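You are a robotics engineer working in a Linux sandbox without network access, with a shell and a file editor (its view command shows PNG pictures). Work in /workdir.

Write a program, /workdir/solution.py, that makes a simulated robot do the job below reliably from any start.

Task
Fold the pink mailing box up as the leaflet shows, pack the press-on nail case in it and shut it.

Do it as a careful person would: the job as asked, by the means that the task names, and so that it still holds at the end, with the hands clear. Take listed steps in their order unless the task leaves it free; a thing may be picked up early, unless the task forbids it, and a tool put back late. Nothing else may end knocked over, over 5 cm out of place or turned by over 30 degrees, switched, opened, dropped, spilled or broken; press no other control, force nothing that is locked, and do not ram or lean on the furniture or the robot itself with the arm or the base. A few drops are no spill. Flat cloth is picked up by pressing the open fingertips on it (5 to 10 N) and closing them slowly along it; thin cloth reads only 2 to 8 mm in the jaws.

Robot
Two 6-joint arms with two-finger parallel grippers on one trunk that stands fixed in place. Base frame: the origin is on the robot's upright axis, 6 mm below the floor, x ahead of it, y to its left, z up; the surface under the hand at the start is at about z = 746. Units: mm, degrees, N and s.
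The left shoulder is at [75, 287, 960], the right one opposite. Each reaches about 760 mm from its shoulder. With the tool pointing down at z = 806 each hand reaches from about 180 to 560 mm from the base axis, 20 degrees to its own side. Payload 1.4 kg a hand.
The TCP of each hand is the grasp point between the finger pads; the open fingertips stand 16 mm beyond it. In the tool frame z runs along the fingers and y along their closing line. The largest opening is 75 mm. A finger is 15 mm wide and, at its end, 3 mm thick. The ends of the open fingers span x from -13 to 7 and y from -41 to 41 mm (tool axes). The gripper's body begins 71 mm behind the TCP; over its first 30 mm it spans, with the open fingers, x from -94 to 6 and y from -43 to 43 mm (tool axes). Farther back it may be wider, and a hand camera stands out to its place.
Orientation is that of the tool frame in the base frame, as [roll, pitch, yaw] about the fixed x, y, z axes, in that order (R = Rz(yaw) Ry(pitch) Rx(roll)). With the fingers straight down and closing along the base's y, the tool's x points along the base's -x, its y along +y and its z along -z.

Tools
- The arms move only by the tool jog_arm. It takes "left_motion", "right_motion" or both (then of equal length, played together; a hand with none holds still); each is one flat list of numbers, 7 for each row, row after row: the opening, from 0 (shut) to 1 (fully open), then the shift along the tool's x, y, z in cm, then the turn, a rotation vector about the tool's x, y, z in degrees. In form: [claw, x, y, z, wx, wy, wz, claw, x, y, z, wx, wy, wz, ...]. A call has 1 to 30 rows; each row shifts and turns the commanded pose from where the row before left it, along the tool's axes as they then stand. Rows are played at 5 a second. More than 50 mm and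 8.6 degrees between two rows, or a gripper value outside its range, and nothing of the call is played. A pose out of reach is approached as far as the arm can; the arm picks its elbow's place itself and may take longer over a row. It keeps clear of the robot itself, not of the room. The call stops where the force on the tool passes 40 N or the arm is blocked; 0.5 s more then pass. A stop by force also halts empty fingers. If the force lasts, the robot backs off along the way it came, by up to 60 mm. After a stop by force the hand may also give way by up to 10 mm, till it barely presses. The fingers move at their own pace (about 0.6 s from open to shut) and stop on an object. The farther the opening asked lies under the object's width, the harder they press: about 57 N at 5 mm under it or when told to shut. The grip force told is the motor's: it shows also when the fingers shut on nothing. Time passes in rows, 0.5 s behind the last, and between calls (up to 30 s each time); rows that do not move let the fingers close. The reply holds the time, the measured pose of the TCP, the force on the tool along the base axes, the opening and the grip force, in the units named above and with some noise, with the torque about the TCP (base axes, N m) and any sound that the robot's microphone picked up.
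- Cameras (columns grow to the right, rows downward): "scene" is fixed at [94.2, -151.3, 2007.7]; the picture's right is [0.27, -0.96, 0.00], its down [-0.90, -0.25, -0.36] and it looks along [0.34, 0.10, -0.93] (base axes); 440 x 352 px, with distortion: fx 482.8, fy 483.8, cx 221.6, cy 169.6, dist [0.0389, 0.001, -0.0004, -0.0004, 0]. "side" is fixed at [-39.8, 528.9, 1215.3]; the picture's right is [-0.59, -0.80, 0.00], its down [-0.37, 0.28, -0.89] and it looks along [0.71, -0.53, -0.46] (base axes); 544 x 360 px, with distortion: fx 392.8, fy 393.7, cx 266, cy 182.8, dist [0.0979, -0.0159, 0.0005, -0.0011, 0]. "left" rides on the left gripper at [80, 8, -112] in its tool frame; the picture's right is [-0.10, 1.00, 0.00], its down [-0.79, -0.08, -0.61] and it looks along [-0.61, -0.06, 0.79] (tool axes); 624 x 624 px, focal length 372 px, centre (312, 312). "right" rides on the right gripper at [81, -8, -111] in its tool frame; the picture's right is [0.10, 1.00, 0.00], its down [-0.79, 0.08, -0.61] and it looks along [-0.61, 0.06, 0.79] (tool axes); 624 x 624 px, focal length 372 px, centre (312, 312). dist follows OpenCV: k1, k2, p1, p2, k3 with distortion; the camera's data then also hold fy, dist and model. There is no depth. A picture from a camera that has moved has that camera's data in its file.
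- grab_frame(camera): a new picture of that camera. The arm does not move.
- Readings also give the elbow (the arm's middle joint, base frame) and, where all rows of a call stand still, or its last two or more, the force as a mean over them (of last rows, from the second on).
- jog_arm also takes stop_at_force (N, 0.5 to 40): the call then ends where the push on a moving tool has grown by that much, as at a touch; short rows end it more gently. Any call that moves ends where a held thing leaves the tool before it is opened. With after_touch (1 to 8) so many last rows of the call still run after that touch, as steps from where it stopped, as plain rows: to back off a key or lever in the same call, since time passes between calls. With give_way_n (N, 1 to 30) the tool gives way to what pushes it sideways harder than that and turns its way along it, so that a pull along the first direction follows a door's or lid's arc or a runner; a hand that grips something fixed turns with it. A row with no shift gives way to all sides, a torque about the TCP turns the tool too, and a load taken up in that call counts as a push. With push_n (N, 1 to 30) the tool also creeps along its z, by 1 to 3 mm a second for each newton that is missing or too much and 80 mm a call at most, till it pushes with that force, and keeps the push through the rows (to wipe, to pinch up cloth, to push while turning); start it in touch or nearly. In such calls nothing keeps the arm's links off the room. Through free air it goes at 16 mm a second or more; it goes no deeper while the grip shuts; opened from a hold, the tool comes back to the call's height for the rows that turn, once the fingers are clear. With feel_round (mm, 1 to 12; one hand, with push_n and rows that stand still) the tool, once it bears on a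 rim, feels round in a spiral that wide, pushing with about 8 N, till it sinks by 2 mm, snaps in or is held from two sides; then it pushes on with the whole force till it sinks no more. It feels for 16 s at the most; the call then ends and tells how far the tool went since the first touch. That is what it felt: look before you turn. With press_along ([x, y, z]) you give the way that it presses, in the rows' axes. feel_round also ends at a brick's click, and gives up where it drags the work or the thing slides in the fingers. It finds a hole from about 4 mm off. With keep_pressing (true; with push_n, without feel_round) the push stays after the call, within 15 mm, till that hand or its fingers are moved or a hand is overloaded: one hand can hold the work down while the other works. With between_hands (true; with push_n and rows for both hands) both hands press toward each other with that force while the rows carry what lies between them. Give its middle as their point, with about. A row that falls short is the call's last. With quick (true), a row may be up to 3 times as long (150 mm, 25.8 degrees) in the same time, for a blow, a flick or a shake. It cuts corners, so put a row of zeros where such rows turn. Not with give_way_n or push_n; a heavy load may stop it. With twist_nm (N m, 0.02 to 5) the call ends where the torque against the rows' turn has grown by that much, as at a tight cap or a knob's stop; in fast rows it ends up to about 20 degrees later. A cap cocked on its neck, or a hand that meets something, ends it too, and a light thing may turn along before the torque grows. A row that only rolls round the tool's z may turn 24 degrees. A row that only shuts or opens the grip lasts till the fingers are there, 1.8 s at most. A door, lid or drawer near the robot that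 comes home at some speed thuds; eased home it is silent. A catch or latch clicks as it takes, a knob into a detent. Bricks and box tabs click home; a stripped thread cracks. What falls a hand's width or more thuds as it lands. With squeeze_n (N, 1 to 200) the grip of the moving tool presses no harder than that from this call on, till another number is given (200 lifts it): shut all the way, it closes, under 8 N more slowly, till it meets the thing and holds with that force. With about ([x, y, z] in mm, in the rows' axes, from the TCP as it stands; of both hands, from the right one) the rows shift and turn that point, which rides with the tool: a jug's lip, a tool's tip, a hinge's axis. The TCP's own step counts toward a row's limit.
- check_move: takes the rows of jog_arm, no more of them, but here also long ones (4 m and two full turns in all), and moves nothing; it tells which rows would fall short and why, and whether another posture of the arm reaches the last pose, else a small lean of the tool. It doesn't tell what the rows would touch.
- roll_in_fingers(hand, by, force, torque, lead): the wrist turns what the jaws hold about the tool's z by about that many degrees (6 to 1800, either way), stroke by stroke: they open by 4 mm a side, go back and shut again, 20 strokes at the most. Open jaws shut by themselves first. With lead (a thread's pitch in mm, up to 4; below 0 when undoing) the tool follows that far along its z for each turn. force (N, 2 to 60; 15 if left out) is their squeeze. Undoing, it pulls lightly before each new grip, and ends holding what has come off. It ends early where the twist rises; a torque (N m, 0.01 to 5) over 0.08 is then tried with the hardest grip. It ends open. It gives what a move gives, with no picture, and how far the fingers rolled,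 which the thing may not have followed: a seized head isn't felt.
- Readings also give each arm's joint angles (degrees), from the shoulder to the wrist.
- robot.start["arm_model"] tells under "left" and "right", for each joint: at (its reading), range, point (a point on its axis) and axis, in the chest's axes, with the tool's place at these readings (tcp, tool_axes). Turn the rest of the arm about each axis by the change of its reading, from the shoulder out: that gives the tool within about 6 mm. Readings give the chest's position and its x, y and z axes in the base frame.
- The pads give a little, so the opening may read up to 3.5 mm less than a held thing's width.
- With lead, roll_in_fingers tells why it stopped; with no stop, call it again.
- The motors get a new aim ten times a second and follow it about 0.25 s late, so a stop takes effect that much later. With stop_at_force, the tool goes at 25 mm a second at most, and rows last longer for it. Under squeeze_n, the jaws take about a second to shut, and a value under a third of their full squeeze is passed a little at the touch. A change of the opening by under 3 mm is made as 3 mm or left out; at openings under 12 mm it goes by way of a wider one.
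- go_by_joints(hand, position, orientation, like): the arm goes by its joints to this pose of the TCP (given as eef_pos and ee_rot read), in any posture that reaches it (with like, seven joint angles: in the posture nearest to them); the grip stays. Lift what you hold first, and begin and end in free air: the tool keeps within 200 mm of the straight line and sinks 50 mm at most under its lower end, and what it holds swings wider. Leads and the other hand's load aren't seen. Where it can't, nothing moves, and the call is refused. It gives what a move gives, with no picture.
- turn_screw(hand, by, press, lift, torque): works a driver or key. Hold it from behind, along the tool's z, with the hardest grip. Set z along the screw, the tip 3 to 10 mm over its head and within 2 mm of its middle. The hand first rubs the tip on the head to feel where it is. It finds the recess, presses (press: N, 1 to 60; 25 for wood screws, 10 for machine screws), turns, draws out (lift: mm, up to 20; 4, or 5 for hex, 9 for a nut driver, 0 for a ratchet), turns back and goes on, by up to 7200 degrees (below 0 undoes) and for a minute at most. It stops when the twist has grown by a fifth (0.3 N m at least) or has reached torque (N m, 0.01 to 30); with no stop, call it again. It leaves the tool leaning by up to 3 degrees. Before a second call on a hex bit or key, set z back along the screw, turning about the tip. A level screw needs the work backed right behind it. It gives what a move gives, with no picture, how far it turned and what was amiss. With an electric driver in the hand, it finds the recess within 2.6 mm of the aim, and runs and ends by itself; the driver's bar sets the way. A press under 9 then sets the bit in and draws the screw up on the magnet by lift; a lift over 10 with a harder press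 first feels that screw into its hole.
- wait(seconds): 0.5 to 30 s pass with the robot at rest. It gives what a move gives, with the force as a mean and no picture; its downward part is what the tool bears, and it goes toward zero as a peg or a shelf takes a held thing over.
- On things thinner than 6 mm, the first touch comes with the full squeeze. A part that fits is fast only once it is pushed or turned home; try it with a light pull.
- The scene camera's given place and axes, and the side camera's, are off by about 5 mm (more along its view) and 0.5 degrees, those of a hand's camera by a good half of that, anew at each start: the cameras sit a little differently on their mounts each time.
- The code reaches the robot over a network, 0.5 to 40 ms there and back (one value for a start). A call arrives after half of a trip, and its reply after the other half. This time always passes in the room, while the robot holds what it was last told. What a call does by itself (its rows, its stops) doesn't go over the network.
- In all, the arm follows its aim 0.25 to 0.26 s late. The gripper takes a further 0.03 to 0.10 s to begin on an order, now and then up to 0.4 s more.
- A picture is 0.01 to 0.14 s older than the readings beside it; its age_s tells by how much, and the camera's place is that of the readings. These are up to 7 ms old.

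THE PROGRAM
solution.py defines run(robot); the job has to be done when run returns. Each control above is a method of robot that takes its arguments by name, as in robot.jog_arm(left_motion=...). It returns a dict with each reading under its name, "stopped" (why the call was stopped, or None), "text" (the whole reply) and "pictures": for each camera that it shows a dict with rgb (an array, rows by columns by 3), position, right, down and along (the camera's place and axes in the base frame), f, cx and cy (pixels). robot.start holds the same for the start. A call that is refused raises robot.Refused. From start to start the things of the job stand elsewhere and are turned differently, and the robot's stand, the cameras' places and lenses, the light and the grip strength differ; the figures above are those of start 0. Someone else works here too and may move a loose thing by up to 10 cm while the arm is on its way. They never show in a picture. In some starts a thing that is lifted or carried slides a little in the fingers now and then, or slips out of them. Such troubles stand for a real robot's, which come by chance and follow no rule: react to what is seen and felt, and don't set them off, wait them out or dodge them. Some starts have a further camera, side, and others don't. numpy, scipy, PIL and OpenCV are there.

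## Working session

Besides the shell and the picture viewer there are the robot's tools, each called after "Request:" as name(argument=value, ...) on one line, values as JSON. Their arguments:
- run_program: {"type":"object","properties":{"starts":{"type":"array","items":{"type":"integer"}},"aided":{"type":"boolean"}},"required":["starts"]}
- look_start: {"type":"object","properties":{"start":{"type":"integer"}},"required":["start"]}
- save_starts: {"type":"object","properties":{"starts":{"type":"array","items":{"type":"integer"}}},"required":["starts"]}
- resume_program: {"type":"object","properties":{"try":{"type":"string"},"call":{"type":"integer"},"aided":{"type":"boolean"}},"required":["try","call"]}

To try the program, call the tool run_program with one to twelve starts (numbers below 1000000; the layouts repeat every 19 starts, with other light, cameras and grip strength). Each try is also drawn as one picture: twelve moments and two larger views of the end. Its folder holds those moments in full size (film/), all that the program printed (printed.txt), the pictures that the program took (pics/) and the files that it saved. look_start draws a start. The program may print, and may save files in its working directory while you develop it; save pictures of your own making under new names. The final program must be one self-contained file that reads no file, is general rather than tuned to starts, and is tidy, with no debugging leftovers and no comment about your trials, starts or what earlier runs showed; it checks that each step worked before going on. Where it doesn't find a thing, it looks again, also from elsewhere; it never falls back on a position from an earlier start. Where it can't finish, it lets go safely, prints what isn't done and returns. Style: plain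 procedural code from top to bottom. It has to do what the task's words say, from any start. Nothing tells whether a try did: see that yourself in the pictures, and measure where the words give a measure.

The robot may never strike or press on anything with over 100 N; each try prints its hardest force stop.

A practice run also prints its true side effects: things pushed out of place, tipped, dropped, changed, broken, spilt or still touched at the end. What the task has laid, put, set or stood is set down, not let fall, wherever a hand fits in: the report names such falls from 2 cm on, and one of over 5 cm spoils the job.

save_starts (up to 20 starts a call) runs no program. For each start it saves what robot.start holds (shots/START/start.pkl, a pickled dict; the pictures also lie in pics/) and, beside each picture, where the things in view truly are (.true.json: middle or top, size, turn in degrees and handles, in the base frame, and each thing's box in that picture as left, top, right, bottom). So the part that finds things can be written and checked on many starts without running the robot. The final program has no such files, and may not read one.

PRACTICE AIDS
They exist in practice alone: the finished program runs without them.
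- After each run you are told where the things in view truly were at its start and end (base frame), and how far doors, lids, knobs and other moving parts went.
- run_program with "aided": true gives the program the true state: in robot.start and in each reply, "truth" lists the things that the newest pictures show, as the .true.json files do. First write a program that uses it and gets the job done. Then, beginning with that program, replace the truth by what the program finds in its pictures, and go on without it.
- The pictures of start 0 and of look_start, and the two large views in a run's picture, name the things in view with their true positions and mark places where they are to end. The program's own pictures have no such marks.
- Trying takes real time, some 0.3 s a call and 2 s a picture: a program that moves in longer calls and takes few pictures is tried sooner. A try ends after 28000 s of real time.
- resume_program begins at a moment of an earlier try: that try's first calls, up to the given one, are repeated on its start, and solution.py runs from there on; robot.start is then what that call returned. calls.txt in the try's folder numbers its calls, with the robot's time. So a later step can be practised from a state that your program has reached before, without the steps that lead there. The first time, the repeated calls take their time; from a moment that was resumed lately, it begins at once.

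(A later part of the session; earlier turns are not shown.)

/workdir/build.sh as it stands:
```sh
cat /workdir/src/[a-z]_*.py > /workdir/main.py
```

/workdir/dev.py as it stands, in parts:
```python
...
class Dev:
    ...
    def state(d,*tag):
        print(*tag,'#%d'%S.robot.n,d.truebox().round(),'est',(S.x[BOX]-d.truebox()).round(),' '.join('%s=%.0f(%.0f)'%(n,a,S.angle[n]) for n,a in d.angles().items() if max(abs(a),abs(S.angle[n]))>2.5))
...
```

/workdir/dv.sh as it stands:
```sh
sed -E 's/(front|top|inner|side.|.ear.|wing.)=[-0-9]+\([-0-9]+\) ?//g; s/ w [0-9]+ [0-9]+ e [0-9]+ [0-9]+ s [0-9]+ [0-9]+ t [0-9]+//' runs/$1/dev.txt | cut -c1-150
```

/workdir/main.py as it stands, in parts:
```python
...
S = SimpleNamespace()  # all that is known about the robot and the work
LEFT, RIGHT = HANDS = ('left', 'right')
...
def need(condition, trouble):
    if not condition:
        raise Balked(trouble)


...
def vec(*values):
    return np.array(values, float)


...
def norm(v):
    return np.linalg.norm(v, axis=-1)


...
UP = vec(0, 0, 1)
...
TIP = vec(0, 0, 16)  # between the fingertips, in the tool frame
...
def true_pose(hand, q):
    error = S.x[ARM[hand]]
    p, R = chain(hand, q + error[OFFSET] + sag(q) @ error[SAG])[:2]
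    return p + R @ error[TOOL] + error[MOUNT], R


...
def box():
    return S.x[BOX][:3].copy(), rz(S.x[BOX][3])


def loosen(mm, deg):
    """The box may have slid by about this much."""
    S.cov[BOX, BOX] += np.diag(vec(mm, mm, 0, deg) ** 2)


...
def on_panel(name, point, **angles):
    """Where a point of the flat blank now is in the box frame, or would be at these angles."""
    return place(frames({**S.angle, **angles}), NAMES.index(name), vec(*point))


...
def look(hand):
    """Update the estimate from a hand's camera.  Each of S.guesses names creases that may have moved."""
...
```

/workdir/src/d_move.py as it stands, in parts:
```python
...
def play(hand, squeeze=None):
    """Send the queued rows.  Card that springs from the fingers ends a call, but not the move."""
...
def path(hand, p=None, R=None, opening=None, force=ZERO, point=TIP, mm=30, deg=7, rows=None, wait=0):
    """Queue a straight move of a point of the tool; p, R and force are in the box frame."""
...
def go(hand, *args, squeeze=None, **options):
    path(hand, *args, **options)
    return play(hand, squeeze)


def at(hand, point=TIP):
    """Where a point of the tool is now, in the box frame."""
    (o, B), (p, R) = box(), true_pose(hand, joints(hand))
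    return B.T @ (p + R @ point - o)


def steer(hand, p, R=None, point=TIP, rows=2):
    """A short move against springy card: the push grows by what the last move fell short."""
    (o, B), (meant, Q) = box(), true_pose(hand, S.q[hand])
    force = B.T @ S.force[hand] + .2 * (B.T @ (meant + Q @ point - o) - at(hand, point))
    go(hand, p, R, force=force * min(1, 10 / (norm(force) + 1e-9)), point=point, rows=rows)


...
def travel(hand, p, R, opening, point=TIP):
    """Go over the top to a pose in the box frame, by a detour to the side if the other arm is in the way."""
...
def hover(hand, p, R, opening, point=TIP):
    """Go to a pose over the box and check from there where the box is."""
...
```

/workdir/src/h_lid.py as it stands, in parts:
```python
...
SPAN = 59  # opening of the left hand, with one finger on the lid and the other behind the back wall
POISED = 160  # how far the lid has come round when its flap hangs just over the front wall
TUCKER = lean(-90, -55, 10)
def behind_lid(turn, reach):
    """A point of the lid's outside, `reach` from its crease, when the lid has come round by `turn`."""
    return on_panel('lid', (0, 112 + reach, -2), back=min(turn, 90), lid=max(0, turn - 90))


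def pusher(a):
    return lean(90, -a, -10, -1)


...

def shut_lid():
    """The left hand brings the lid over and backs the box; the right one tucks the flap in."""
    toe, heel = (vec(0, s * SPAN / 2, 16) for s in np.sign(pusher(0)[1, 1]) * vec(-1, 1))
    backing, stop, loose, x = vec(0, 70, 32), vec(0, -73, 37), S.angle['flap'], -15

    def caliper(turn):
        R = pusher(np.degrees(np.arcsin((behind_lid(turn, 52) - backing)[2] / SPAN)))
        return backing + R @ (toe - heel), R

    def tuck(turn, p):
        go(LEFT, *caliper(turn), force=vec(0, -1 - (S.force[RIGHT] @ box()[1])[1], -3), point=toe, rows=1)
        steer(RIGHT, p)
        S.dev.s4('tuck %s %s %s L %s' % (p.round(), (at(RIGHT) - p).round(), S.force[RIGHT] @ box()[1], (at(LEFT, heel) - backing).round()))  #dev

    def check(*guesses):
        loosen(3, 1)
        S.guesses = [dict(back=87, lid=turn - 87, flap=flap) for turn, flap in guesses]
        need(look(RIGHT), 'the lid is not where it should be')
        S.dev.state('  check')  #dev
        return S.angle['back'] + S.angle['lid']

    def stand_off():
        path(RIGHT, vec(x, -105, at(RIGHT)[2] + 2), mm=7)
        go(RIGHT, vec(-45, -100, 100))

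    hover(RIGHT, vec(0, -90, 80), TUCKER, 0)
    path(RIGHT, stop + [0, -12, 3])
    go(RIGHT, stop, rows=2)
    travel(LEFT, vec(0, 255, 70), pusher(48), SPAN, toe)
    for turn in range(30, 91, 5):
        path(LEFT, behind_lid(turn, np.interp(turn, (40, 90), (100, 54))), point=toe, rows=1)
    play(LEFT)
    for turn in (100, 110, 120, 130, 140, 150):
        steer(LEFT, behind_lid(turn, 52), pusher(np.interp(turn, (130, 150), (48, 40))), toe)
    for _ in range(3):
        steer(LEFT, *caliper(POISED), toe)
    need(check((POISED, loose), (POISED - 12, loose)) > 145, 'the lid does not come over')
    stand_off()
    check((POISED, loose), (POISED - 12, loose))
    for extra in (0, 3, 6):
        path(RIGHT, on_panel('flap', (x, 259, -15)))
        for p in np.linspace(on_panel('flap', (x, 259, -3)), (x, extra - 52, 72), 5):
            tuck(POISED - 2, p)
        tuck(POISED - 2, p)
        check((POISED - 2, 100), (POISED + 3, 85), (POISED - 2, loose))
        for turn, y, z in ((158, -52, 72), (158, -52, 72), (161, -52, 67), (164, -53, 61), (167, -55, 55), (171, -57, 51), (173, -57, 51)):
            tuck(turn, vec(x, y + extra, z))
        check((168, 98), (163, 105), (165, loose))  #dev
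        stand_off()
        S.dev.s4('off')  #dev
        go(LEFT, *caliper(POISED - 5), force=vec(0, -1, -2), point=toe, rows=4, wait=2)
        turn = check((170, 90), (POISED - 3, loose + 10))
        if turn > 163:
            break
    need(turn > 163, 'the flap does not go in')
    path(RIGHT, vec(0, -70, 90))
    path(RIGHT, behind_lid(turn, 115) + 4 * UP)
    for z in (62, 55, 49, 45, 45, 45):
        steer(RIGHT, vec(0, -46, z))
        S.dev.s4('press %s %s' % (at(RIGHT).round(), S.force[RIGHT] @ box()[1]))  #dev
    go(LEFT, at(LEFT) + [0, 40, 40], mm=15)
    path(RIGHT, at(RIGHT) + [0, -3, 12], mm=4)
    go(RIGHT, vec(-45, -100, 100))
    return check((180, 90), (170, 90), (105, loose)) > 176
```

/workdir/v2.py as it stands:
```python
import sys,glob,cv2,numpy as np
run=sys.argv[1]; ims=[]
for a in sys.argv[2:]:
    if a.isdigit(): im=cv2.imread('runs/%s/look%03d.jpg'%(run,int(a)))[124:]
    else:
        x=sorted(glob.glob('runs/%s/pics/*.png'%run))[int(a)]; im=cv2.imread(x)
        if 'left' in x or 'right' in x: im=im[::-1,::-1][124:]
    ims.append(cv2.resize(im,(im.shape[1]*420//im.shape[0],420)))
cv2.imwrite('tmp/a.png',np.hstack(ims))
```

Request:
resume_program(try="075_start9", call=400, aided=true)

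```text
start 9: the program ran to its end; ended at 859 s after 55 calls; force stops 0; side effects: none; picture: runs/081_start9/film.png
truly, at the start (base frame, mm): pink mailing box middle [426.0, -8.0, 732.0], turned 30.0 degrees; press-on nail case middle [610.0, -260.0, 741.0], turned 13.0 degrees; pink mailing box inside top [425.0, -6.0, 733.0], turned 30.0 degrees; pink mailing box lid middle [337.0, 145.0, 732.0], turned to 0.0 degrees (shut 90.0, open 0.0); pink mailing box back wall middle [380.0, 71.0, 732.0], turned to -0.0 degrees (shut 90.0, open 0.0); pink mailing box left lid wing middle [251.0, 98.0, 732.0], turned to 0.0 degrees (shut 90.0, open 0.0); pink mailing box left back ear middle [287.0, 16.0, 732.0], turned to 0.0 degrees (shut 90.0, open 0.0); pink mailing box lid flap middle [297.0, 215.0, 732.0], turned to 0.0 degrees (shut 90.0, open 0.0); pink mailing box left side middle [332.0, -62.0, 732.0], turned to 0.0 degrees (shut 90.0, open 0.0); pink mailing box right lid wing middle [421.0, 196.0, 732.0], turned to 0.0 degrees (shut 90.0, open 0.0); pink mailing box right back ear middle [474.0, 124.0, 732.0], turned to 0.0 degrees (shut 90.0, open 0.0); pink mailing box right side middle [519.0, 47.0, 732.0], turned to 0.0 degrees (shut 90.0, open 0.0); pink mailing box front wall middle [471.0, -86.0, 732.0], turned to -0.0 degrees (shut 90.0, open 0.0); pink mailing box left front ear middle [379.0, -142.0, 732.0], turned to -0.0 degrees (shut 90.0, open 0.0); pink mailing box wall top middle [484.0, -108.0, 732.0], turned to -0.0 degrees (shut 90.0, open 0.0); pink mailing box right front ear middle [566.0, -34.0, 732.0], turned to -0.0 degrees (shut 90.0, open 0.0)
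truly, at the end (base frame, mm): pink mailing box middle [431.0, -79.0, 732.0], turned 14.0 degrees; press-on nail case middle [429.0, -70.0, 744.0], turned 13.0 degrees; pink mailing box inside top [430.0, -77.0, 733.0], turned 14.0 degrees; pink mailing box lid middle [406.0, 21.0, 829.0], turned to 34.1 degrees (shut 90.0, open 0.0); pink mailing box back wall middle [411.0, 2.0, 748.0], turned to 50.1 degrees (shut 90.0, open 0.0); pink mailing box left back ear middle [356.0, -32.0, 753.0], turned to 94.3 degrees (shut 90.0, open 0.0); pink mailing box wall top middle [447.0, -143.0, 775.0], turned to 81.3 degrees (shut 90.0, open 0.0); pink mailing box left side middle [347.0, -100.0, 753.0], turned to 91.4 degrees (shut 90.0, open 0.0); pink mailing box inner wall middle [446.0, -139.0, 755.0], turned to 97.6 degrees (shut 90.0, open 0.0); pink mailing box left lid wing middle [332.0, -13.0, 833.0], turned to 95.4 degrees (shut 90.0, open 0.0); pink mailing box front wall middle [448.0, -146.0, 753.0], turned to 89.4 degrees (shut 90.0, open 0.0); pink mailing box right back ear middle [476.0, -1.0, 754.0], turned to 93.2 degrees (shut 90.0, open 0.0); pink mailing box right lid wing middle [487.0, 25.0, 833.0], turned to 97.0 degrees (shut 90.0, open 0.0); pink mailing box right side middle [515.0, -58.0, 753.0], turned to 88.8 degrees (shut 90.0, open 0.0); pink mailing box right front ear middle [505.0, -128.0, 754.0], turned to 89.5 degrees (shut 90.0, open 0.0); pink mailing box lid flap middle [407.0, 16.0, 905.0], turned to 48.7 degrees (shut 90.0, open 0.0)
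truly, parts that move: pink mailing box lid turns from 90 (shut) to 0 (open) degrees: 0 at the start, 0 to 62.9 on the way, 34.1 at the end; pink mailing box back wall turns from 90 (shut) to 0 (open) degrees: -0 at the start, -0.6 to 90.8 on the way, 50.1 at the end; pink mailing box left lid wing turns from 90 (shut) to 0 (open) degrees: 0 at the start, 0 to 95.4 on the way, 95.4 at the end; pink mailing box left back ear turns from 90 (shut) to 0 (open) degrees: 0 at the start, 0 to 94.4 on the way, 94.3 at the end; pink mailing box lid flap turns from 90 (shut) to 0 (open) degrees: 0 at the start, 0 to 48.9 on the way, 48.7 at the end; pink mailing box left side turns from 90 (shut) to 0 (open) degrees: 0 at the start, 0 to 91.4 on the way, 91.4 at the end; pink mailing box right lid wing turns from 90 (shut) to 0 (open) degrees: 0 at the start, 0 to 97.1 on the way, 97 at the end; pink mailing box right back ear turns from 90 (shut) to 0 (open) degrees: 0 at the start, 0 to 94.3 on the way, 93.2 at the end
Trouble with shutting the lid: the lid is not where it should be
end | b 50 l 34 f 49 w 95 97 e 94 93 s 91 89 t 81 [431. -79. 730.  14.]
```

```bash
cd /workdir && sh dv.sh 081_start9 | tail -14; ls runs/081_start9/*.jpg; python3 v2.py 081_start9 $(ls runs/081_start9/*.jpg | tail -2 | grep -oE '[0-9]+\.jpg' | cut -d. -f1)
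```

```text
  look 438 r 0.92 283 [ 2.7 -1.  -0.1  0.1  0.1 -1. ]
  check #438 [411.  -3. 730.  14.] est [2. 1. 1. 0.] back=91(92) lid=63(62) flap=49(49) 
  look 440 r 0.97 256 [ 1.7 -1.7 -0.2 -0.   0.  -0.2]
  check #440 [411.  -3. 730.  14.] est [ 4. -0.  1.  0.] back=91(92) lid=63(61) flap=49(52) 
  tuck [-15. -67.  97.] [18.  9. 17.] [6.9 5.6 2. ] L [ -3.  10. -14.] | b 54 l 35 f 49 [427. -64. 730.  13.]
  tuck [-15. -63.  91.] [9. 5. 1.] [ 3.2  3.6 -1.3] L [-2. -8. -4.] | b 55 l 35 f 49 [431. -79. 730.  14.]
  tuck [-15. -59.  84.] [ 3.  4. -3.] [ 1.5  2.4 -1.3] L [-1. -7. -4.] | b 55 l 35 f 49 [431. -79. 730.  14.]
  tuck [-15. -56.  78.] [-2.  3. -5.] [ 0.9  1.6 -0.6] L [-0. -4. -6.] | b 53 l 35 f 49 [431. -79. 730.  14.]
  tuck [-15. -52.  72.] [ 1.  1. -1.] [1.2 1.  0.2] L [-1. -2. -7.] | b 52 l 35 f 49 [431. -79. 730.  14.]
  tuck [-15. -52.  72.] [ 1.  1. -1.] [1.1 0.8 0.3] L [-0. -1. -7.] | b 51 l 34 f 49 [431. -79. 730.  14.]
  look 453 r 0.30 77 [-2.2 11.  -0.1  0.  -0.  -0.6]
Trouble with shutting the lid: the lid is not where it should be
  trouble #453 [431. -79. 730.  14.] est [-16.  76.   1.   0.] back=51(92) lid=34(61) flap=49(52) 
end | b 50 l 34 f 49 [431. -79. 730.  14.]
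runs/081_start9/look411.jpg
runs/081_start9/look413.jpg
runs/081_start9/look423.jpg
runs/081_start9/look425.jpg
runs/081_start9/look438.jpg
runs/081_start9/look440.jpg
runs/081_start9/look453.jpg
```

View /workdir/tmp/a.png

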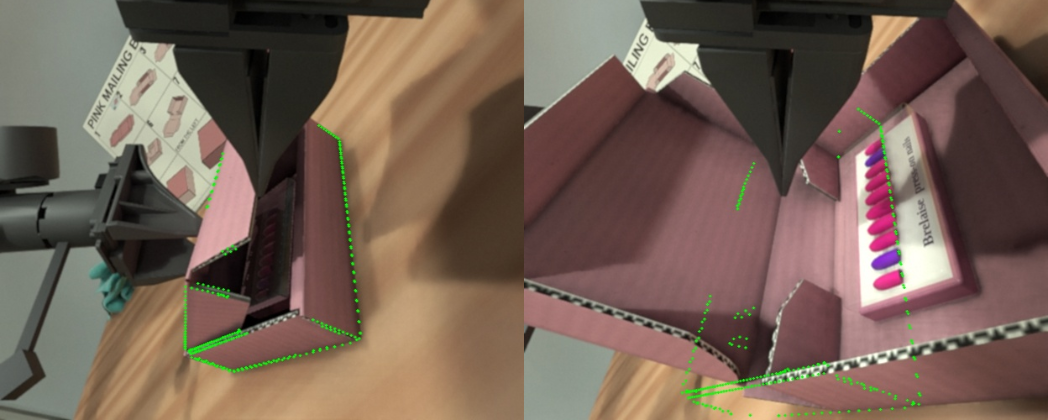

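```bash
cd /workdir && sed -i "s/path(RIGHT, on_panel('flap', (x, 259, -15)))/go(RIGHT, on_panel('flap', (x, 259, -15)))/" src/h_lid.py && sh build.sh
```

```text
(no output)
```

Request:
resume_program(try="075_start9", call=400, aided=true)

```text
start 9: the program ran to its end; ended at 928 s after 138 calls; force stops 0; side effects: nail box flap is still touched; picture: runs/082_start9/film.png
truly, at the start (base frame, mm): pink mailing box middle [426.0, -8.0, 732.0], turned 30.0 degrees; press-on nail case middle [610.0, -260.0, 741.0], turned 13.0 degrees; pink mailing box inside top [425.0, -6.0, 733.0], turned 30.0 degrees; pink mailing box lid middle [337.0, 145.0, 732.0], turned to 0.0 degrees (shut 90.0, open 0.0); pink mailing box back wall middle [380.0, 71.0, 732.0], turned to -0.0 degrees (shut 90.0, open 0.0); pink mailing box left lid wing middle [251.0, 98.0, 732.0], turned to 0.0 degrees (shut 90.0, open 0.0); pink mailing box left back ear middle [287.0, 16.0, 732.0], turned to 0.0 degrees (shut 90.0, open 0.0); pink mailing box lid flap middle [297.0, 215.0, 732.0], turned to 0.0 degrees (shut 90.0, open 0.0); pink mailing box left side middle [332.0, -62.0, 732.0], turned to 0.0 degrees (shut 90.0, open 0.0); pink mailing box right lid wing middle [421.0, 196.0, 732.0], turned to 0.0 degrees (shut 90.0, open 0.0); pink mailing box right back ear middle [474.0, 124.0, 732.0], turned to 0.0 degrees (shut 90.0, open 0.0); pink mailing box right side middle [519.0, 47.0, 732.0], turned to 0.0 degrees (shut 90.0, open 0.0); pink mailing box front wall middle [471.0, -86.0, 732.0], turned to -0.0 degrees (shut 90.0, open 0.0); pink mailing box left front ear middle [379.0, -142.0, 732.0], turned to -0.0 degrees (shut 90.0, open 0.0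); pink mailing box wall top middle [484.0, -108.0, 732.0], turned to -0.0 degrees (shut 90.0, open 0.0); pink mailing box right front ear middle [566.0, -34.0, 732.0], turned to -0.0 degrees (shut 90.0, open 0.0)
truly, at the end (base frame, mm): pink mailing box middle [402.0, 4.0, 732.0], turned 10.0 degrees; press-on nail case middle [403.0, 6.0, 744.0], turned 8.0 degrees; pink mailing box inside top [402.0, 5.0, 733.0], turned 10.0 degrees; pink mailing box back wall middle [389.0, 74.0, 753.0], turned to 83.4 degrees (shut 90.0, open 0.0); pink mailing box lid flap middle [412.0, -52.0, 829.0], turned to 41.2 degrees (shut 90.0, open 0.0); pink mailing box right back ear middle [452.0, 80.0, 754.0], turned to 88.9 degrees (shut 90.0, open 0.0); pink mailing box lid middle [399.0, 21.0, 804.0], turned to 69.3 degrees (shut 90.0, open 0.0); pink mailing box left back ear middle [330.0, 57.0, 753.0], turned to 90.0 degrees (shut 90.0, open 0.0); pink mailing box wall top middle [414.0, -61.0, 775.0], turned to 81.1 degrees (shut 90.0, open 0.0); pink mailing box front wall middle [415.0, -64.0, 753.0], turned to 89.4 degrees (shut 90.0, open 0.0); pink mailing box inner wall middle [413.0, -57.0, 755.0], turned to 97.9 degrees (shut 90.0, open 0.0); pink mailing box left lid wing middle [321.0, -3.0, 791.0], turned to 94.8 degrees (shut 90.0, open 0.0); pink mailing box right lid wing middle [480.0, 25.0, 791.0], turned to 95.7 degrees (shut 90.0, open 0.0); pink mailing box left side middle [318.0, -12.0, 753.0], turned to 91.3 degrees (shut 90.0, open 0.0); pink mailing box right side middle [488.0, 19.0, 753.0], turned to 88.8 degrees (shut 90.0, open 0.0); pink mailing box right front ear middle [473.0, -50.0, 754.0], turned to 89.5 degrees (shut 90.0, open 0.0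)
truly, parts that move: pink mailing box lid turns from 90 (shut) to 0 (open) degrees: 0 at the start, 0 to 87.8 on the way, 69.3 at the end; pink mailing box back wall turns from 90 (shut) to 0 (open) degrees: -0 at the start, -0.5 to 90.8 on the way, 83.4 at the end; pink mailing box left lid wing turns from 90 (shut) to 0 (open) degrees: 0 at the start, 0 to 95.4 on the way, 94.8 at the end; pink mailing box left back ear turns from 90 (shut) to 0 (open) degrees: 0 at the start, 0 to 94.5 on the way, 90 at the end; pink mailing box lid flap turns from 90 (shut) to 0 (open) degrees: 0 at the start, 0 to 64.5 on the way, 41.2 at the end; pink mailing box left side turns from 90 (shut) to 0 (open) degrees: 0 at the start, 0 to 91.4 on the way, 91.3 at the end; pink mailing box right lid wing turns from 90 (shut) to 0 (open) degrees: 0 at the start, 0 to 97.1 on the way, 95.7 at the end; pink mailing box right back ear turns from 90 (shut) to 0 (open) degrees: 0 at the start, 0 to 94.4 on the way, 88.9 at the end
Trouble with shutting the lid: the flap does not go in
end | b 83 l 69 f 41 w 95 96 e 90 89 s 91 89 t 81 [402.   4. 730.  10.]
```

```bash
cd /workdir && sh dv.sh 082_start9 | tail -n +6
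```

```text
  look 425 r 0.98 311 [ 5.3  1.4 -0.1 -0.  -0.1 -0. ]
  look 438 r 0.88 296 [ 4.6 -1.9  0.3  0.1  0.1 -1.8]
  check #438 [412.  -4. 730.  13.] est [4. 1. 1. 1.] back=91(88) lid=64(67) flap=49(49) 
  look 440 r 0.97 262 [ 0.2 -0.3 -0.  -0.   0.1  0. ]
  check #440 [412.  -4. 730.  13.] est [4. 0. 1. 1.] back=91(92) lid=63(62) flap=49(52) 
  tuck [-15. -67.  96.] [-1.  0. -2.] [ 0.1 -0.2  0.5] L [-3.  1. -3.] | b 91 l 66 f 49 [412.  -4. 730.  13.]
  tuck [-15. -63.  90.] [ 0. -0.  1.] [ 0.3 -0.2  0.8] L [-3.  2. -3.] | b 91 l 66 f 49 [412.  -4. 730.  13.]
  tuck [-15. -60.  84.] [ 0. -2.  2.] [ 0.3 -0.2  0.6] L [-2.  2. -3.] | b 90 l 69 f 51 [412.  -2. 730.  13.]
  tuck [-15. -56.  78.] [ 1. -2.  2.] [0.3 0.2 0.3] L [-3.  4. -4.] | b 87 l 74 f 54 [412.   0. 730.  13.]
  tuck [-15. -52.  72.] [-0. -4.  0.] [ 0.1  0.3 -0.1] L [-2.  5. -5.] | b 85 l 79 f 56 [411.   1. 730.  13.]
  tuck [-15. -52.  72.] [ 0. -3. -1.] [ 0.1  1.1 -0.1] L [-2.  5. -5.] | b 85 l 79 f 60 [411.   1. 730.  13.]
  look 454 r 0.91 241 [-1.6  5.5  0.4  0.1  0.1 -0.7]
  check #454 [411.   1. 730.  13.] est [4. 0. 1. 1.] back=85(88) lid=79(77) flap=60(85) 
  tuck [-15. -52.  72.] [-0. -3. -1.] [0.4 0.9 0. ] L [-6.  5. -7.] | b 86 l 80 f 56 [409.   6. 730.  13.]
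  tuck [-15. -52.  72.] [ 1. -1.  1.] [0.5 1.4 0.3] L [-6.  6. -8.] | b 86 l 80 f 56 [409.   7. 730.  12.]
  tuck [-15. -52.  67.] [0. 1. 2.] [0.4 1.3 0.1] L [-6.  5. -6.] | b 86 l 82 f 52 [409.   8. 730.  12.]
  tuck [-15. -53.  61.] [-0.  1. -1.] [ 0.3  1.  -0.3] L [-5.  5. -5.] | b 86 l 86 f 48 [409.   8. 730.  12.]
  tuck [-15. -55.  55.] [0. 1. 2.] [ 0.5  0.7 -0.1] L [-5.  5. -6.] | b 87 l 87 f 42 [409.   8. 730.  12.]
  tuck [-15. -57.  51.] [1. 3. 5.] [ 0.5  0.5 -0.5] L [-4.  4. -4.] | b 89 l 86 f 38 [409.   8. 730.  12.]
  tuck [-15. -57.  51.] [1. 2. 4.] [ 0.2  0.  -1.6] L [-4.  4. -3.] | b 89 l 86 f 35 [409.   8. 730.  12.]
  look 469 r 0.87 272 [-0.9  3.1 -0.2 -0.1  0.1 -1.3]
  check #469 [409.   8. 730.  12.] est [ 5. -4.  1.  0.] back=89(93) lid=86(88) flap=35(48) 
  off | b 90 l 86 f 37 [409.   8. 730.  12.]
  look 472 r 0.95 264 [-1.3  2.4  0.1  0.  -0.   0.3]
  check #472 [409.   6. 730.  12.] est [4. 0. 1. 0.] back=84(87) lid=73(71) flap=38(56) 
  tuck [-15. -65.  86.] [-0. -1. -2.] [-0.2 -0.3  0.1] L [-3.  4. -3.] | b 84 l 74 f 48 [409.   6. 730.  12.]
  tuck [-15. -61.  83.] [-1. -1. -1.] [-0.2 -0.1  0.3] L [-3.  5. -3.] | b 85 l 75 f 51 [409.   8. 730.  11.]
  tuck [-15. -57.  79.] [-1.  1. -0.] [0.  0.1 0.5] L [-2.  6. -3.] | b 85 l 76 f 52 [409.  11. 730.  10.]
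  tuck [-15. -53.  76.] [-1. -2.  1.] [0.2 0.  0.6] L [-3.  6. -4.] | b 85 l 78 f 53 [408.  13. 730.  10.]
  tuck [-15. -49.  72.] [-1. -3.  1.] [0.5 0.3 0.5] L [-2.  7. -4.] | b 85 l 78 f 61 [409.  15. 730.  10.]
  tuck [-15. -49.  72.] [ 0. -2. -0.] [0.6 0.8 0.4] L [-1.  7. -4.] | b 85 l 79 f 63 [409.  15. 730.  10.]
  look 486 r 0.91 254 [-0.6  9.7  0.5  0.1 -0.1 -1.3]
  check #486 [409.  15. 730.  10.] est [3. 0. 1. 0.] back=85(85) lid=79(77) flap=63(85) 
  tuck [-15. -49.  72.] [ 1. -3.  0.] [0.6 0.7 0.6] L [-1.  6. -4.] | b 85 l 78 f 63 [409.  23. 730.  10.]
  tuck [-15. -49.  72.] [ 1. -3. -1.] [0.4 1.3 0.6] L [-1.  6. -4.] | b 85 l 79 f 64 [409.  23. 730.  10.]
  tuck [-15. -49.  67.] [-1. -1.  2.] [0.3 1.4 0.8] L [-2.  8. -4.] | b 86 l 81 f 59 [408.  25. 730.   9.]
  tuck [-15. -50.  61.] [-0.  1.  1.] [0.5 1.5 0.6] L [-2.  8. -5.] | b 86 l 85 f 53 [408.  25. 730.   9.]
  tuck [-15. -52.  55.] [-0.  2.  4.] [0.5 1.4 0.6] L [-2.  5. -5.] | b 87 l 87 f 44 [408.  23. 730.   9.]
  tuck [-15. -54.  51.] [1. 3. 6.] [ 0.4  1.  -0.1] L [-2.  4. -4.] | b 88 l 87 f 38 [408.  22. 730.   9.]
  tuck [-15. -54.  51.] [1. 2. 4.] [ 0.2  0.5 -1.3] L [-2.  3. -3.] | b 89 l 87 f 34 [408.  22. 730.   9.]
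  look 501 r 0.83 200 [ 1.3  3.2 -0.1 -0.1  0.1 -1.9]
  check #501 [408.  22. 730.   9.] est [ 5. -3.  1.  0.] back=89(90) lid=87(78) flap=34(98) 
  off | b 90 l 85 f 38 [408.  21. 730.   9.]
  look 504 r 0.92 256 [-1.2  0.5  0.   0.   0.   0. ]
  check #504 [409.  18. 730.   8.] est [3. 1. 1. 1.] back=84(85) lid=71(70) flap=38(56) 
  tuck [-15. -62.  91.] [-1. -1. -1.] [ 0.1 -0.5  0.1] L [-4.  3. -3.] | b 84 l 74 f 38 [409.  18. 730.   8.]
  tuck [-15. -58.  87.] [ 0. -1. -1.] [ 0.2 -0.3  0.3] L [-2.  4. -4.] | b 85 l 75 f 45 [409.  19. 730.   9.]
  tuck [-15. -54.  82.] [ 1. -1.  1.] [ 0.2 -0.1  0.5] L [-2.  5. -4.] | b 85 l 76 f 47 [409.  22. 730.   8.]
  tuck [-15. -50.  77.] [ 0. -1.  1.] [ 0.1 -0.   0.4] L [-2.  5. -5.] | b 85 l 78 f 48 [409.  25. 730.   7.]
  tuck [-15. -46.  72.] [-0. -3.  1.] [0.1 0.3 0.2] L [-1.  7. -6.] | b 86 l 80 f 51 [408.  28. 730.   7.]
  tuck [-15. -46.  72.] [-1. -2. -0.] [0.3 0.8 0. ] L [-2.  8. -6.] | b 86 l 81 f 51 [408.  28. 730.   7.]
  look 518 r 0.90 240 [-1.8  9.4  0.3  0.   0.1 -1.7]
  check #518 [408.  28. 730.   7.] est [ 2. -0.  1.  0.] back=86(87) lid=81(79) flap=51(85) 
  tuck [-15. -46.  72.] [ 0. -4. -1.] [0.5 0.9 0.1] L [-3.  6. -5.] | b 86 l 82 f 51 [407.  35. 730.   6.]
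  tuck [-15. -46.  72.] [ 1. -3. -1.] [0.5 1.6 0.1] L [-3.  5. -5.] | b 86 l 82 f 51 [407.  35. 730.   6.]
  tuck [-15. -46.  67.] [-1. -1.  1.] [0.6 1.9 0.3] L [-3.  7. -6.] | b 86 l 83 f 51 [406.  37. 730.   6.]
  tuck [-15. -47.  61.] [0. 0. 1.] [0.7 1.9 0.1] L [-3.  6. -5.] | b 86 l 86 f 48 [406.  36. 730.   6.]
  tuck [-15. -49.  55.] [1. 2. 5.] [0.7 1.9 0. ] L [-4.  6. -5.] | b 87 l 88 f 42 [406.  35. 730.   6.]
  tuck [-15. -51.  51.] [1. 3. 5.] [ 0.4  1.6 -0.8] L [-5.  4. -4.] | b 88 l 88 f 34 [407.  35. 730.   6.]
  tuck [-15. -51.  51.] [1. 2. 4.] [ 0.2  1.1 -1.8] L [-4.  4. -4.] | b 88 l 88 f 30 [407.  35. 730.   6.]
  look 533 r 0.81 190 [-0.5  5.5  0.  -0.1  0.2 -1.3]
  check #533 [407.  35. 730.   6.] est [ 3. -2.  1.  0.] back=88(93) lid=88(76) flap=30(98) 
  off | b 90 l 84 f 38 [401.   8. 730.  10.]
  look 536 r 0.90 266 [ -4.3 -28.7  -0.2  -0.1  -0.1   4.6]
  check #536 [402.   4. 730.  10.] est [4. 0. 1. 1.] back=83(85) lid=69(68) flap=41(48) 
Trouble with shutting the lid: the flap does not go in
  trouble #536 [402.   4. 730.  10.] est [4. 0. 1. 1.] back=83(85) lid=69(68) flap=41(48) 
end | b 83 l 69 f 41 [402.   4. 730.  10.]
```

```bash
cd /workdir && python3 - <<'EOF'
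s=open('src/d_move.py').read()
s=s.replace('''def steer(hand, p, R=None, point=TIP, rows=2):
    """A short move against springy card: the push grows by what the last move fell short."""
    (o, B), (meant, Q) = box(), true_pose(hand, S.q[hand])
    force = B.T @ S.force[hand] + .2 * (B.T @ (meant + Q @ point - o) - at(hand, point))
    go(hand, p, R, force=force * min(1, 10 / (norm(force) + 1e-9)), point=point, rows=rows)
''','''def steer(hand, p, R=None, point=TIP, lift=1):
    """A short move against springy card: the push grows by what the last move fell short, upward to `lift`."""
    (o, B), (meant, Q) = box(), true_pose(hand, S.q[hand])
    force = B.T @ S.force[hand] + .2 * (B.T @ (meant + Q @ point - o) - at(hand, point))
    go(hand, p, R, force=force.clip(-8, [8, 8, lift]), point=point, rows=2)
''')
open('src/d_move.py','w').write(s)
s=open('src/h_lid.py').read()
i=s.index('def shut_lid')
s=s[:i]+'''def shut_lid():
    """The left hand brings the lid over and backs the box; the right one tucks the flap in."""
    toe, heel = (vec(0, s * SPAN / 2, 16) for s in np.sign(pusher(0)[1, 1]) * vec(-1, 1))
    stop, loose = vec(0, -73, 37), S.angle['flap']

    def rock(turn):
        backing = box()[1].T @ (anchor - box()[0])
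        R = pusher(np.degrees(np.arcsin((behind_lid(turn, 52) - backing)[2] / SPAN)))
        steer(LEFT, backing + R @ (toe - heel), R, toe, -1.5)

    def tuck(turn, flap):
        p = on_panel('flap', (0, 261, -3), back=np.interp(flap, (loose, 90), (90, 85)), lid=turn - np.interp(flap, (loose, 90), (90, 85)), flap=flap)
        steer(RIGHT, p)
        rock(turn + lag)
        S.dev.s4('tuck %s %s %s L %s %s' % (p.round()[1:], (at(RIGHT) - p).round(), (S.force[RIGHT] @ box()[1])[1:], at(LEFT, heel).round(), (S.force[LEFT] @ box()[1])[1:]))  #dev

    def check(*guesses):
        loosen(3, 1)
        S.guesses = [dict(back=87, lid=turn - 87, flap=flap) for turn, flap in guesses]
        need(look(RIGHT), 'the lid is not where it should be')
        S.dev.state('  check')  #dev
        return S.angle['back'] + S.angle['lid']

    def stand_off():
        path(RIGHT, vec(0, -105, at(RIGHT)[2] + 2), mm=7)
        go(RIGHT, vec(-45, -100, 100))

    hover(RIGHT, vec(0, -90, 80), TUCKER, 0)
    anchor = box()[0] + box()[1] @ vec(0, 70, 32)
    path(RIGHT, stop + [0, -12, 3])
    go(RIGHT, stop, rows=2)
    travel(LEFT, vec(0, 255, 70), pusher(48), SPAN, toe)
    for turn in range(30, 91, 5):
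        path(LEFT, behind_lid(turn, np.interp(turn, (40, 90), (100, 54))), point=toe, rows=1)
    play(LEFT)
    for turn in (100, 110, 120, 130, 140, 150):
        steer(LEFT, behind_lid(turn, 52), pusher(np.interp(turn, (130, 150), (48, 40))), toe)
    for _ in range(3):
        rock(POISED)
    need(check((POISED, loose), (POISED - 12, loose)) > 145, 'the lid does not come over')
    stand_off()
    lag = POISED - check((POISED, loose), (POISED - 12, loose))
    for most in (100, 108, 116):
        rock(156 + lag)
        go(RIGHT, on_panel('flap', (0, 261, -15)))
        for flap in np.linspace(loose - 10, most, 6):
            tuck(156, flap)
        for _ in range(2):
            check((156, most), (162, 80))
            tuck(156, most)
            tuck(156, most)
        for turn in (159, 162, 164, 166, 168, 169):
            tuck(turn, most)
        check((168, 98), (163, 105), (165, loose))  #dev
        rock(172 + lag)
        stand_off()
        S.dev.s4('off')  #dev
        go(LEFT, at(LEFT), force=-2 * UP, rows=1)
        for _ in range(2):
            rock(153 + lag)
        turn = check((170, 90), (POISED - 3, loose + 10))
        if turn > 163:
            break
    need(turn > 163, 'the flap does not go in')
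    path(RIGHT, vec(0, -70, 90))
    go(RIGHT, behind_lid(turn, 115) + 4 * UP)
    for z in (62, 55, 49, 45, 45, 45):
        steer(RIGHT, vec(0, -46, z))
        S.dev.s4('press %s %s' % (at(RIGHT).round(), S.force[RIGHT] @ box()[1]))  #dev
    go(LEFT, at(LEFT) + [0, 40, 40], mm=15)
    path(RIGHT, at(RIGHT) + [0, -3, 12], mm=4)
    go(RIGHT, vec(-45, -100, 100))
    return check((180, 90), (170, 90), (105, loose)) > 176
'''
open('src/h_lid.py','w').write(s)
EOF
sh build.sh && python3 -c "import main"
```

```text
(no output)
```

Request:
resume_program(try="075_start9", call=400, aided=true)

```text
start 9: the program ran to its end; ended at 963 s after 171 calls; force stops 0; side effects: none; picture: runs/083_start9/film.png
truly, at the start (base frame, mm): pink mailing box middle [426.0, -8.0, 732.0], turned 30.0 degrees; press-on nail case middle [610.0, -260.0, 741.0], turned 13.0 degrees; pink mailing box inside top [425.0, -6.0, 733.0], turned 30.0 degrees; pink mailing box lid middle [337.0, 145.0, 732.0], turned to 0.0 degrees (shut 90.0, open 0.0); pink mailing box back wall middle [380.0, 71.0, 732.0], turned to -0.0 degrees (shut 90.0, open 0.0); pink mailing box left lid wing middle [251.0, 98.0, 732.0], turned to 0.0 degrees (shut 90.0, open 0.0); pink mailing box left back ear middle [287.0, 16.0, 732.0], turned to 0.0 degrees (shut 90.0, open 0.0); pink mailing box lid flap middle [297.0, 215.0, 732.0], turned to 0.0 degrees (shut 90.0, open 0.0); pink mailing box left side middle [332.0, -62.0, 732.0], turned to 0.0 degrees (shut 90.0, open 0.0); pink mailing box right lid wing middle [421.0, 196.0, 732.0], turned to 0.0 degrees (shut 90.0, open 0.0); pink mailing box right back ear middle [474.0, 124.0, 732.0], turned to 0.0 degrees (shut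 90.0, open 0.0); pink mailing box right side middle [519.0, 47.0, 732.0], turned to 0.0 degrees (shut 90.0, open 0.0); pink mailing box front wall middle [471.0, -86.0, 732.0], turned to -0.0 degrees (shut 90.0, open 0.0); pink mailing box left front ear middle [379.0, -142.0, 732.0], turned to -0.0 degrees (shut 90.0, open 0.0); pink mailing box wall top middle [484.0, -108.0, 732.0], turned to -0.0 degrees (shut 90.0, open 0.0); pink mailing box right front ear middle [566.0, -34.0, 732.0], turned to -0.0 degrees (shut 90.0, open 0.0)
truly, at the end (base frame, mm): pink mailing box middle [430.0, -100.0, 732.0], turned 14.0 degrees; press-on nail case middle [429.0, -95.0, 744.0], turned 14.0 degrees; pink mailing box inside top [429.0, -99.0, 733.0], turned 14.0 degrees; pink mailing box wall top middle [446.0, -164.0, 775.0], turned to 80.8 degrees (shut 90.0, open 0.0); pink mailing box left front ear middle [389.0, -179.0, 753.0], turned to 89.6 degrees (shut 90.0, open 0.0); pink mailing box lid middle [410.0, -22.0, 827.0], turned to 53.2 degrees (shut 90.0, open 0.0); pink mailing box back wall middle [410.0, -20.0, 749.0], turned to 50.9 degrees (shut 90.0, open 0.0); pink mailing box inner wall middle [445.0, -161.0, 755.0], turned to 98.1 degrees (shut 90.0, open 0.0); pink mailing box front wall middle [447.0, -168.0, 753.0], turned to 89.4 degrees (shut 90.0, open 0.0); pink mailing box left side middle [347.0, -121.0, 753.0], turned to 91.3 degrees (shut 90.0, open 0.0); pink mailing box left back ear middle [354.0, -52.0, 753.0], turned to 89.5 degrees (shut 90.0, open 0.0); pink mailing box right back ear middle [474.0, -21.0, 754.0], turned to 88.6 degrees (shut 90.0, open 0.0); pink mailing box left lid wing middle [336.0, -58.0, 826.0], turned to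 94.9 degrees (shut 90.0, open 0.0); pink mailing box right lid wing middle [492.0, -18.0, 826.0], turned to 95.2 degrees (shut 90.0, open 0.0); pink mailing box right front ear middle [504.0, -150.0, 754.0], turned to 89.5 degrees (shut 90.0, open 0.0); pink mailing box lid flap middle [418.0, -51.0, 899.0], turned to 41.0 degrees (shut 90.0, open 0.0)
truly, parts that move: pink mailing box lid turns from 90 (shut) to 0 (open) degrees: 0 at the start, 0 to 89.7 on the way, 53.2 at the end; pink mailing box back wall turns from 90 (shut) to 0 (open) degrees: -0 at the start, -0.6 to 90.8 on the way, 50.9 at the end; pink mailing box left lid wing turns from 90 (shut) to 0 (open) degrees: 0 at the start, 0 to 95.4 on the way, 94.9 at the end; pink mailing box left back ear turns from 90 (shut) to 0 (open) degrees: 0 at the start, 0 to 94.4 on the way, 89.5 at the end; pink mailing box lid flap turns from 90 (shut) to 0 (open) degrees: 0 at the start, 0 to 58.3 on the way, 41 at the end; pink mailing box left side turns from 90 (shut) to 0 (open) degrees: 0 at the start, 0 to 91.4 on the way, 91.3 at the end; pink mailing box right lid wing turns from 90 (shut) to 0 (open) degrees: 0 at the start, 0 to 97.1 on the way, 95.2 at the end; pink mailing box right back ear turns from 90 (shut) to 0 (open) degrees: 0 at the start, 0 to 94 on the way, 88.6 at the end
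Trouble with shutting the lid: the lid is not where it should be
end | b 51 l 53 f 41 w 95 95 e 90 89 s 91 89 t 81 [ 430. -100.  730.   14.]
```

```bash
cd /workdir && sh dv.sh 083_start9 | tail -n +6 | sed -E 's/\. / /g; s/\.\]/]/g; s/ 730//; s/ +/ /g'
```

```text
 look 425 r 0.98 317 [ 3.9 2.4 0.5 0.1 -0.1 -0 ]
 look 438 r 0.90 282 [ 3.6 0.4 -0.2 -0 0.1 -1.1]
 check #438 [412 -4 14] est [3 2 1 1] back=91(92) lid=64(62) flap=49(49) 
 look 440 r 0.99 251 [ 2.3 -2.4 -0.3 -0.1 0 -0.4]
 check #440 [412 -4 14] est [ 5 -1 1 0] back=91(91) lid=64(64) flap=49(52) 
 tuck [-69 96] [ 1 0 -2] [-0.1 0.3] L [-6 72 31] [-0.5 -3.2] | b 91 l 67 f 49 [412 -4 14]
 tuck [-69 91] [1 1 0] [-0.2 0.6] L [-5 73 31] [-0.4 -2.9] | b 91 l 67 f 49 [412 -4 14]
 tuck [-66 87] [-1 -1 -1] [-0.4 0.6] L [-5 73 31] [-0.4 -2.6] | b 91 l 68 f 49 [412 -4 14]
 tuck [-62 83] [ 1 -1 2] [-0.2 0.8] L [-5 73 31] [-0.5 -2.2] | b 90 l 70 f 49 [412 -3 14]
 tuck [-58 80] [ 1 -3 1] [0 0.4] L [-8 75 29] [-0.9 -1.6] | b 89 l 73 f 50 [410 -1 14]
 tuck [-54 77] [-0 -1 0] [0.5 0.3] L [-8 76 29] [-1.3 -1.5] | b 87 l 76 f 51 [410 1 14]
 look 455 r 0.96 112 [-3.8 5.5 -0.1 -0 0.1 0 ]
 check #455 [410 1 14] est [ 3 -0 1 0] back=87(89) lid=76(74) flap=51(80) 
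 tuck [-54 77] [ 2 -4 1] [0.8 0.2] L [-6 70 29] [-1.9 -1.5] | b 85 l 78 f 54 [410 1 14]
 tuck [-54 77] [ 2 -3 1] [1.5 0.1] L [-6 70 29] [-2.4 -1.5] | b 85 l 78 f 55 [410 1 14]
 look 460 r 0.93 112 [-0.4 1.6 0.2 0 0.1 0.1]
 check #460 [410 1 14] est [3 1 1 0] back=85(86) lid=78(77) flap=55(80) 
 tuck [-54 77] [ 1 -3 2] [ 2.1 -0.1] L [-6 69 29] [-2.9 -1.5] | b 85 l 78 f 55 [409 1 14]
 tuck [-54 77] [ 0 -2 2] [ 2.6 -0.6] L [-6 68 29] [-3.4 -1.5] | b 85 l 78 f 55 [409 2 14]
 tuck [-55 70] [ 0 -1 0] [ 3 -0.9] L [ 1 69 30] [-3.8 -1.5] | b 86 l 81 f 58 [411 3 11]
 tuck [-56 64] [-4 -1 -3] [ 3.3 -0.9] L [-1 69 29] [-4.5 -1.5] | b 86 l 85 f 55 [409 3 9]
 tuck [-57 59] [-4 -1 1] [ 3.5 -0.3] L [-2 69 29] [-5.2 -1.5] | b 86 l 86 f 53 [408 3 10]
 tuck [-57 55] [-3 -1 3] [ 3.6 -0.5] L [-6 68 29] [-5.9 -1.5] | b 86 l 87 f 43 [407 3 12]
 tuck [-58 50] [-2 0 6] [ 3.7 -1.2] L [-6 68 29] [-6.4 -1.5] | b 87 l 88 f 35 [407 3 13]
 tuck [-58 48] [ 1 -0 6] [ 3.6 -2.3] L [-6 67 29] [-6.7 -1.5] | b 87 l 89 f 29 [409 2 14]
 look 477 r 0.83 100 [-0.5 -0.9 -0.2 -0 0.1 -0.1]
 check #477 [409 2 14] est [ 4 -1 1 -0] back=87(91) lid=89(86) flap=29(98) 
 off | b 85 l 76 f 41 [415 -33 8]
 look 483 r 0.91 252 [ 3.8 -32.7 0.1 0 -0.1 -4.6]
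 check #483 [411 -30 10] est [ 5 -1 1 -0] back=83(84) lid=69(68) flap=42(56) 
 tuck [-69 96] [ 1 1 -1] [-0.4 -0 ] L [-3 94 33] [-1.7 -2 ] | b 81 l 64 f 42 [411 -29 10]
 tuck [-68 91] [-1 0 -2] [-0.6 0.1] L [-6 97 32] [-1 -2.3] | b 81 l 64 f 42 [411 -29 10]
 tuck [-65 86] [ 0 0 -2] [-0.7 0.5] L [-7 97 32] [-0.7 -2.2] | b 81 l 64 f 42 [411 -29 10]
 tuck [-61 82] [1 0 1] [-0.7 0.9] L [-9 99 31] [-0.4 -2.1] | b 81 l 64 f 42 [411 -29 10]
 tuck [-56 78] [ 1 0 -1] [-0.7 0.7] L [-9 98 31] [-0.4 -1.8] | b 81 l 64 f 42 [411 -29 10]
 tuck [-51 76] [-1 0 -1] [-0.8 0.9] L [-9 98 31] [-0.3 -1.6] | b 81 l 64 f 42 [411 -29 10]
 look 498 r 0.90 212 [-2 2.5 -0 -0 0.1 0.8]
 check #498 [411 -29 10] est [4 0 1 0] back=81(84) lid=64(62) flap=42(108) 
 tuck [-51 76] [-2 -1 -2] [-0.8 1 ] L [-7 96 30] [-0.3 -1.5] | b 82 l 65 f 42 [411 -29 10]
 tuck [-51 76] [-1 -1 -2] [-0.6 1 ] L [-7 97 30] [-0.4 -1.5] | b 82 l 65 f 42 [411 -29 10]
 look 503 r 0.94 234 [-0.3 -0 0 -0 0.1 0.1]
 check #503 [411 -29 10] est [4 0 1 0] back=82(85) lid=65(61) flap=42(108) 
 tuck [-51 76] [-1 -0 -2] [-0.4 1 ] L [-7 97 29] [-0.5 -1.5] | b 82 l 65 f 42 [411 -29 10]
 tuck [-51 76] [ 0 -0 -2] [-0.4 1 ] L [-6 97 30] [-0.8 -1.5] | b 82 l 65 f 43 [411 -29 10]
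 tuck [-52 69] [ 3 -1 0] [-0.4 1 ] L [ 1 96 34] [-0.9 -1.5] | b 80 l 63 f 43 [417 -33 8]
 tuck [-53 63] [ 1 -1 -1] [-0.2 0.9] L [ 0 95 34] [-1 -1.7] | b 82 l 65 f 43 [417 -33 8]
 tuck [-54 58] [ 0 0 -0] [-0.1 1 ] L [-4 94 33] [-0.8 -2.1] | b 83 l 68 f 43 [414 -35 9]
 tuck [-54 54] [ 0 -0 1] [-0.1 1 ] L [-6 95 34] [-0.5 -2.4] | b 83 l 70 f 42 [414 -35 9]
 tuck [-55 50] [ 0 -0 1] [0 0.9] L [-6 95 34] [-0.4 -2.8] | b 84 l 70 f 42 [414 -35 9]
 tuck [-55 47] [-0 -0 -1] [0 0.8] L [-6 95 35] [-0.3 -3.3] | b 84 l 71 f 42 [414 -35 9]
 look 520 r 0.94 243 [ 5 -7.5 -0.5 -0 0 -1.4]
 check #520 [414 -35 9] est [ 5 -1 1 0] back=84(86) lid=71(69) flap=42(105) 
 off | b 85 l 78 f 41 [414 -35 9]
 look 526 r 0.77 183 [ 4.3 -16.4 0.1 0 -0 1.4]
 check #526 [419 -51 10] est [ 4 -1 1 0] back=62(87) lid=58(70) flap=41(57) 
 tuck [-69 96] [-1 -0 -2] [-0.2 0.1] L [ -7 120 34] [-1.4 -2.4] | b 60 l 58 f 41 [423 -58 9]
 tuck [-68 90] [-1 0 -2] [-0.1 0.6] L [ -9 121 34] [-1.1 -2.8] | b 59 l 58 f 41 [423 -58 9]
 tuck [-64 85] [2 0 1] [-0.2 1 ] L [-11 123 33] [-1.1 -3.1] | b 59 l 58 f 41 [423 -58 9]
 tuck [-59 80] [-1 1 0] [-0.2 0.8] L [-11 123 33] [-1.4 -3 ] | b 59 l 58 f 41 [423 -58 9]
 tuck [-54 77] [-0 1 -2] [-0.3 0.8] L [-11 123 33] [-1.7 -3 ] | b 59 l 58 f 41 [423 -58 9]
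 tuck [-48 75] [ 0 -0 -2] [-0.5 1 ] L [-11 123 33] [-2 -3] | b 59 l 58 f 41 [423 -58 9]
 look 541 r 0.79 164 [ 3.8 -4.5 -0.9 -0.1 0 -0.9]
 check #541 [423 -58 9] est [4 2 1 0] back=59(100) lid=58(77) flap=41(80) 
 tuck [-48 75] [2 0 1] [-0.4 1 ] L [-14 126 33] [-2.3 -3 ] | b 59 l 58 f 41 [423 -59 9]
 tuck [-48 75] [ 1 -1 2] [-0.4 0.8] L [-15 125 33] [-2.3 -3 ] | b 59 l 58 f 41 [423 -59 9]
 look 546 r 0.90 102 [ 0.4 -4 -0.8 -0.1 0 0 ]
 check #546 [423 -59 9] est [ 5 -1 1 0] back=59(100) lid=58(76) flap=41(80) 
 tuck [-48 75] [ 0 -0 1] [-0.3 0.5] L [-14 128 33] [-2.2 -3 ] | b 60 l 58 f 41 [423 -59 9]
 tuck [-48 75] [ 0 -0 1] [-0.3 0.4] L [-14 128 32] [-2 -3.2] | b 59 l 58 f 41 [423 -59 9]
 tuck [-49 69] [ 1 -1 -0] [-0.3 0.3] L [-11 131 30] [-1.8 -3.1] | b 59 l 61 f 41 [423 -59 9]
 tuck [-51 62] [1 0 1] [-0.1 0.4] L [-11 127 32] [-2.3 -2.5] | b 60 l 61 f 41 [424 -63 10]
 tuck [-51 58] [ 1 -0 -0] [-0.1 0.3] L [-12 127 32] [-2 -2.6] | b 61 l 63 f 41 [424 -63 10]
 tuck [-51 54] [ 0 -0 -1] [-0.1 0.3] L [-12 127 33] [-1.6 -2.8] | b 61 l 65 f 41 [424 -63 10]
 tuck [-52 49] [ 1 -0 1] [-0 0.4] L [-13 128 33] [-1.3 -3.1] | b 61 l 65 f 41 [425 -65 10]
 tuck [-52 47] [-1 0 -1] [0 0.3] L [-15 130 32] [-1.2 -3.4] | b 61 l 64 f 41 [425 -65 10]
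 look 563 r 0.70 174 [ 2.4 -7.3 -0.2 0 -0 0.4]
 check #563 [425 -65 10] est [ 5 -2 1 -0] back=61(88) lid=64(82) flap=41(98) 
 off | b 51 l 53 f 41 [ 430 -100 14]
 look 569 r 0.33 92 [-7.8 13.8 0 0 -0 4 ]
Trouble with shutting the lid: the lid is not where it should be
 trouble #569 [ 430 -100 14] est [-0 33 1 -4] back=51(88) lid=53(82) flap=41(98) 
end | b 51 l 53 f 41 [ 430 -100 14]
```

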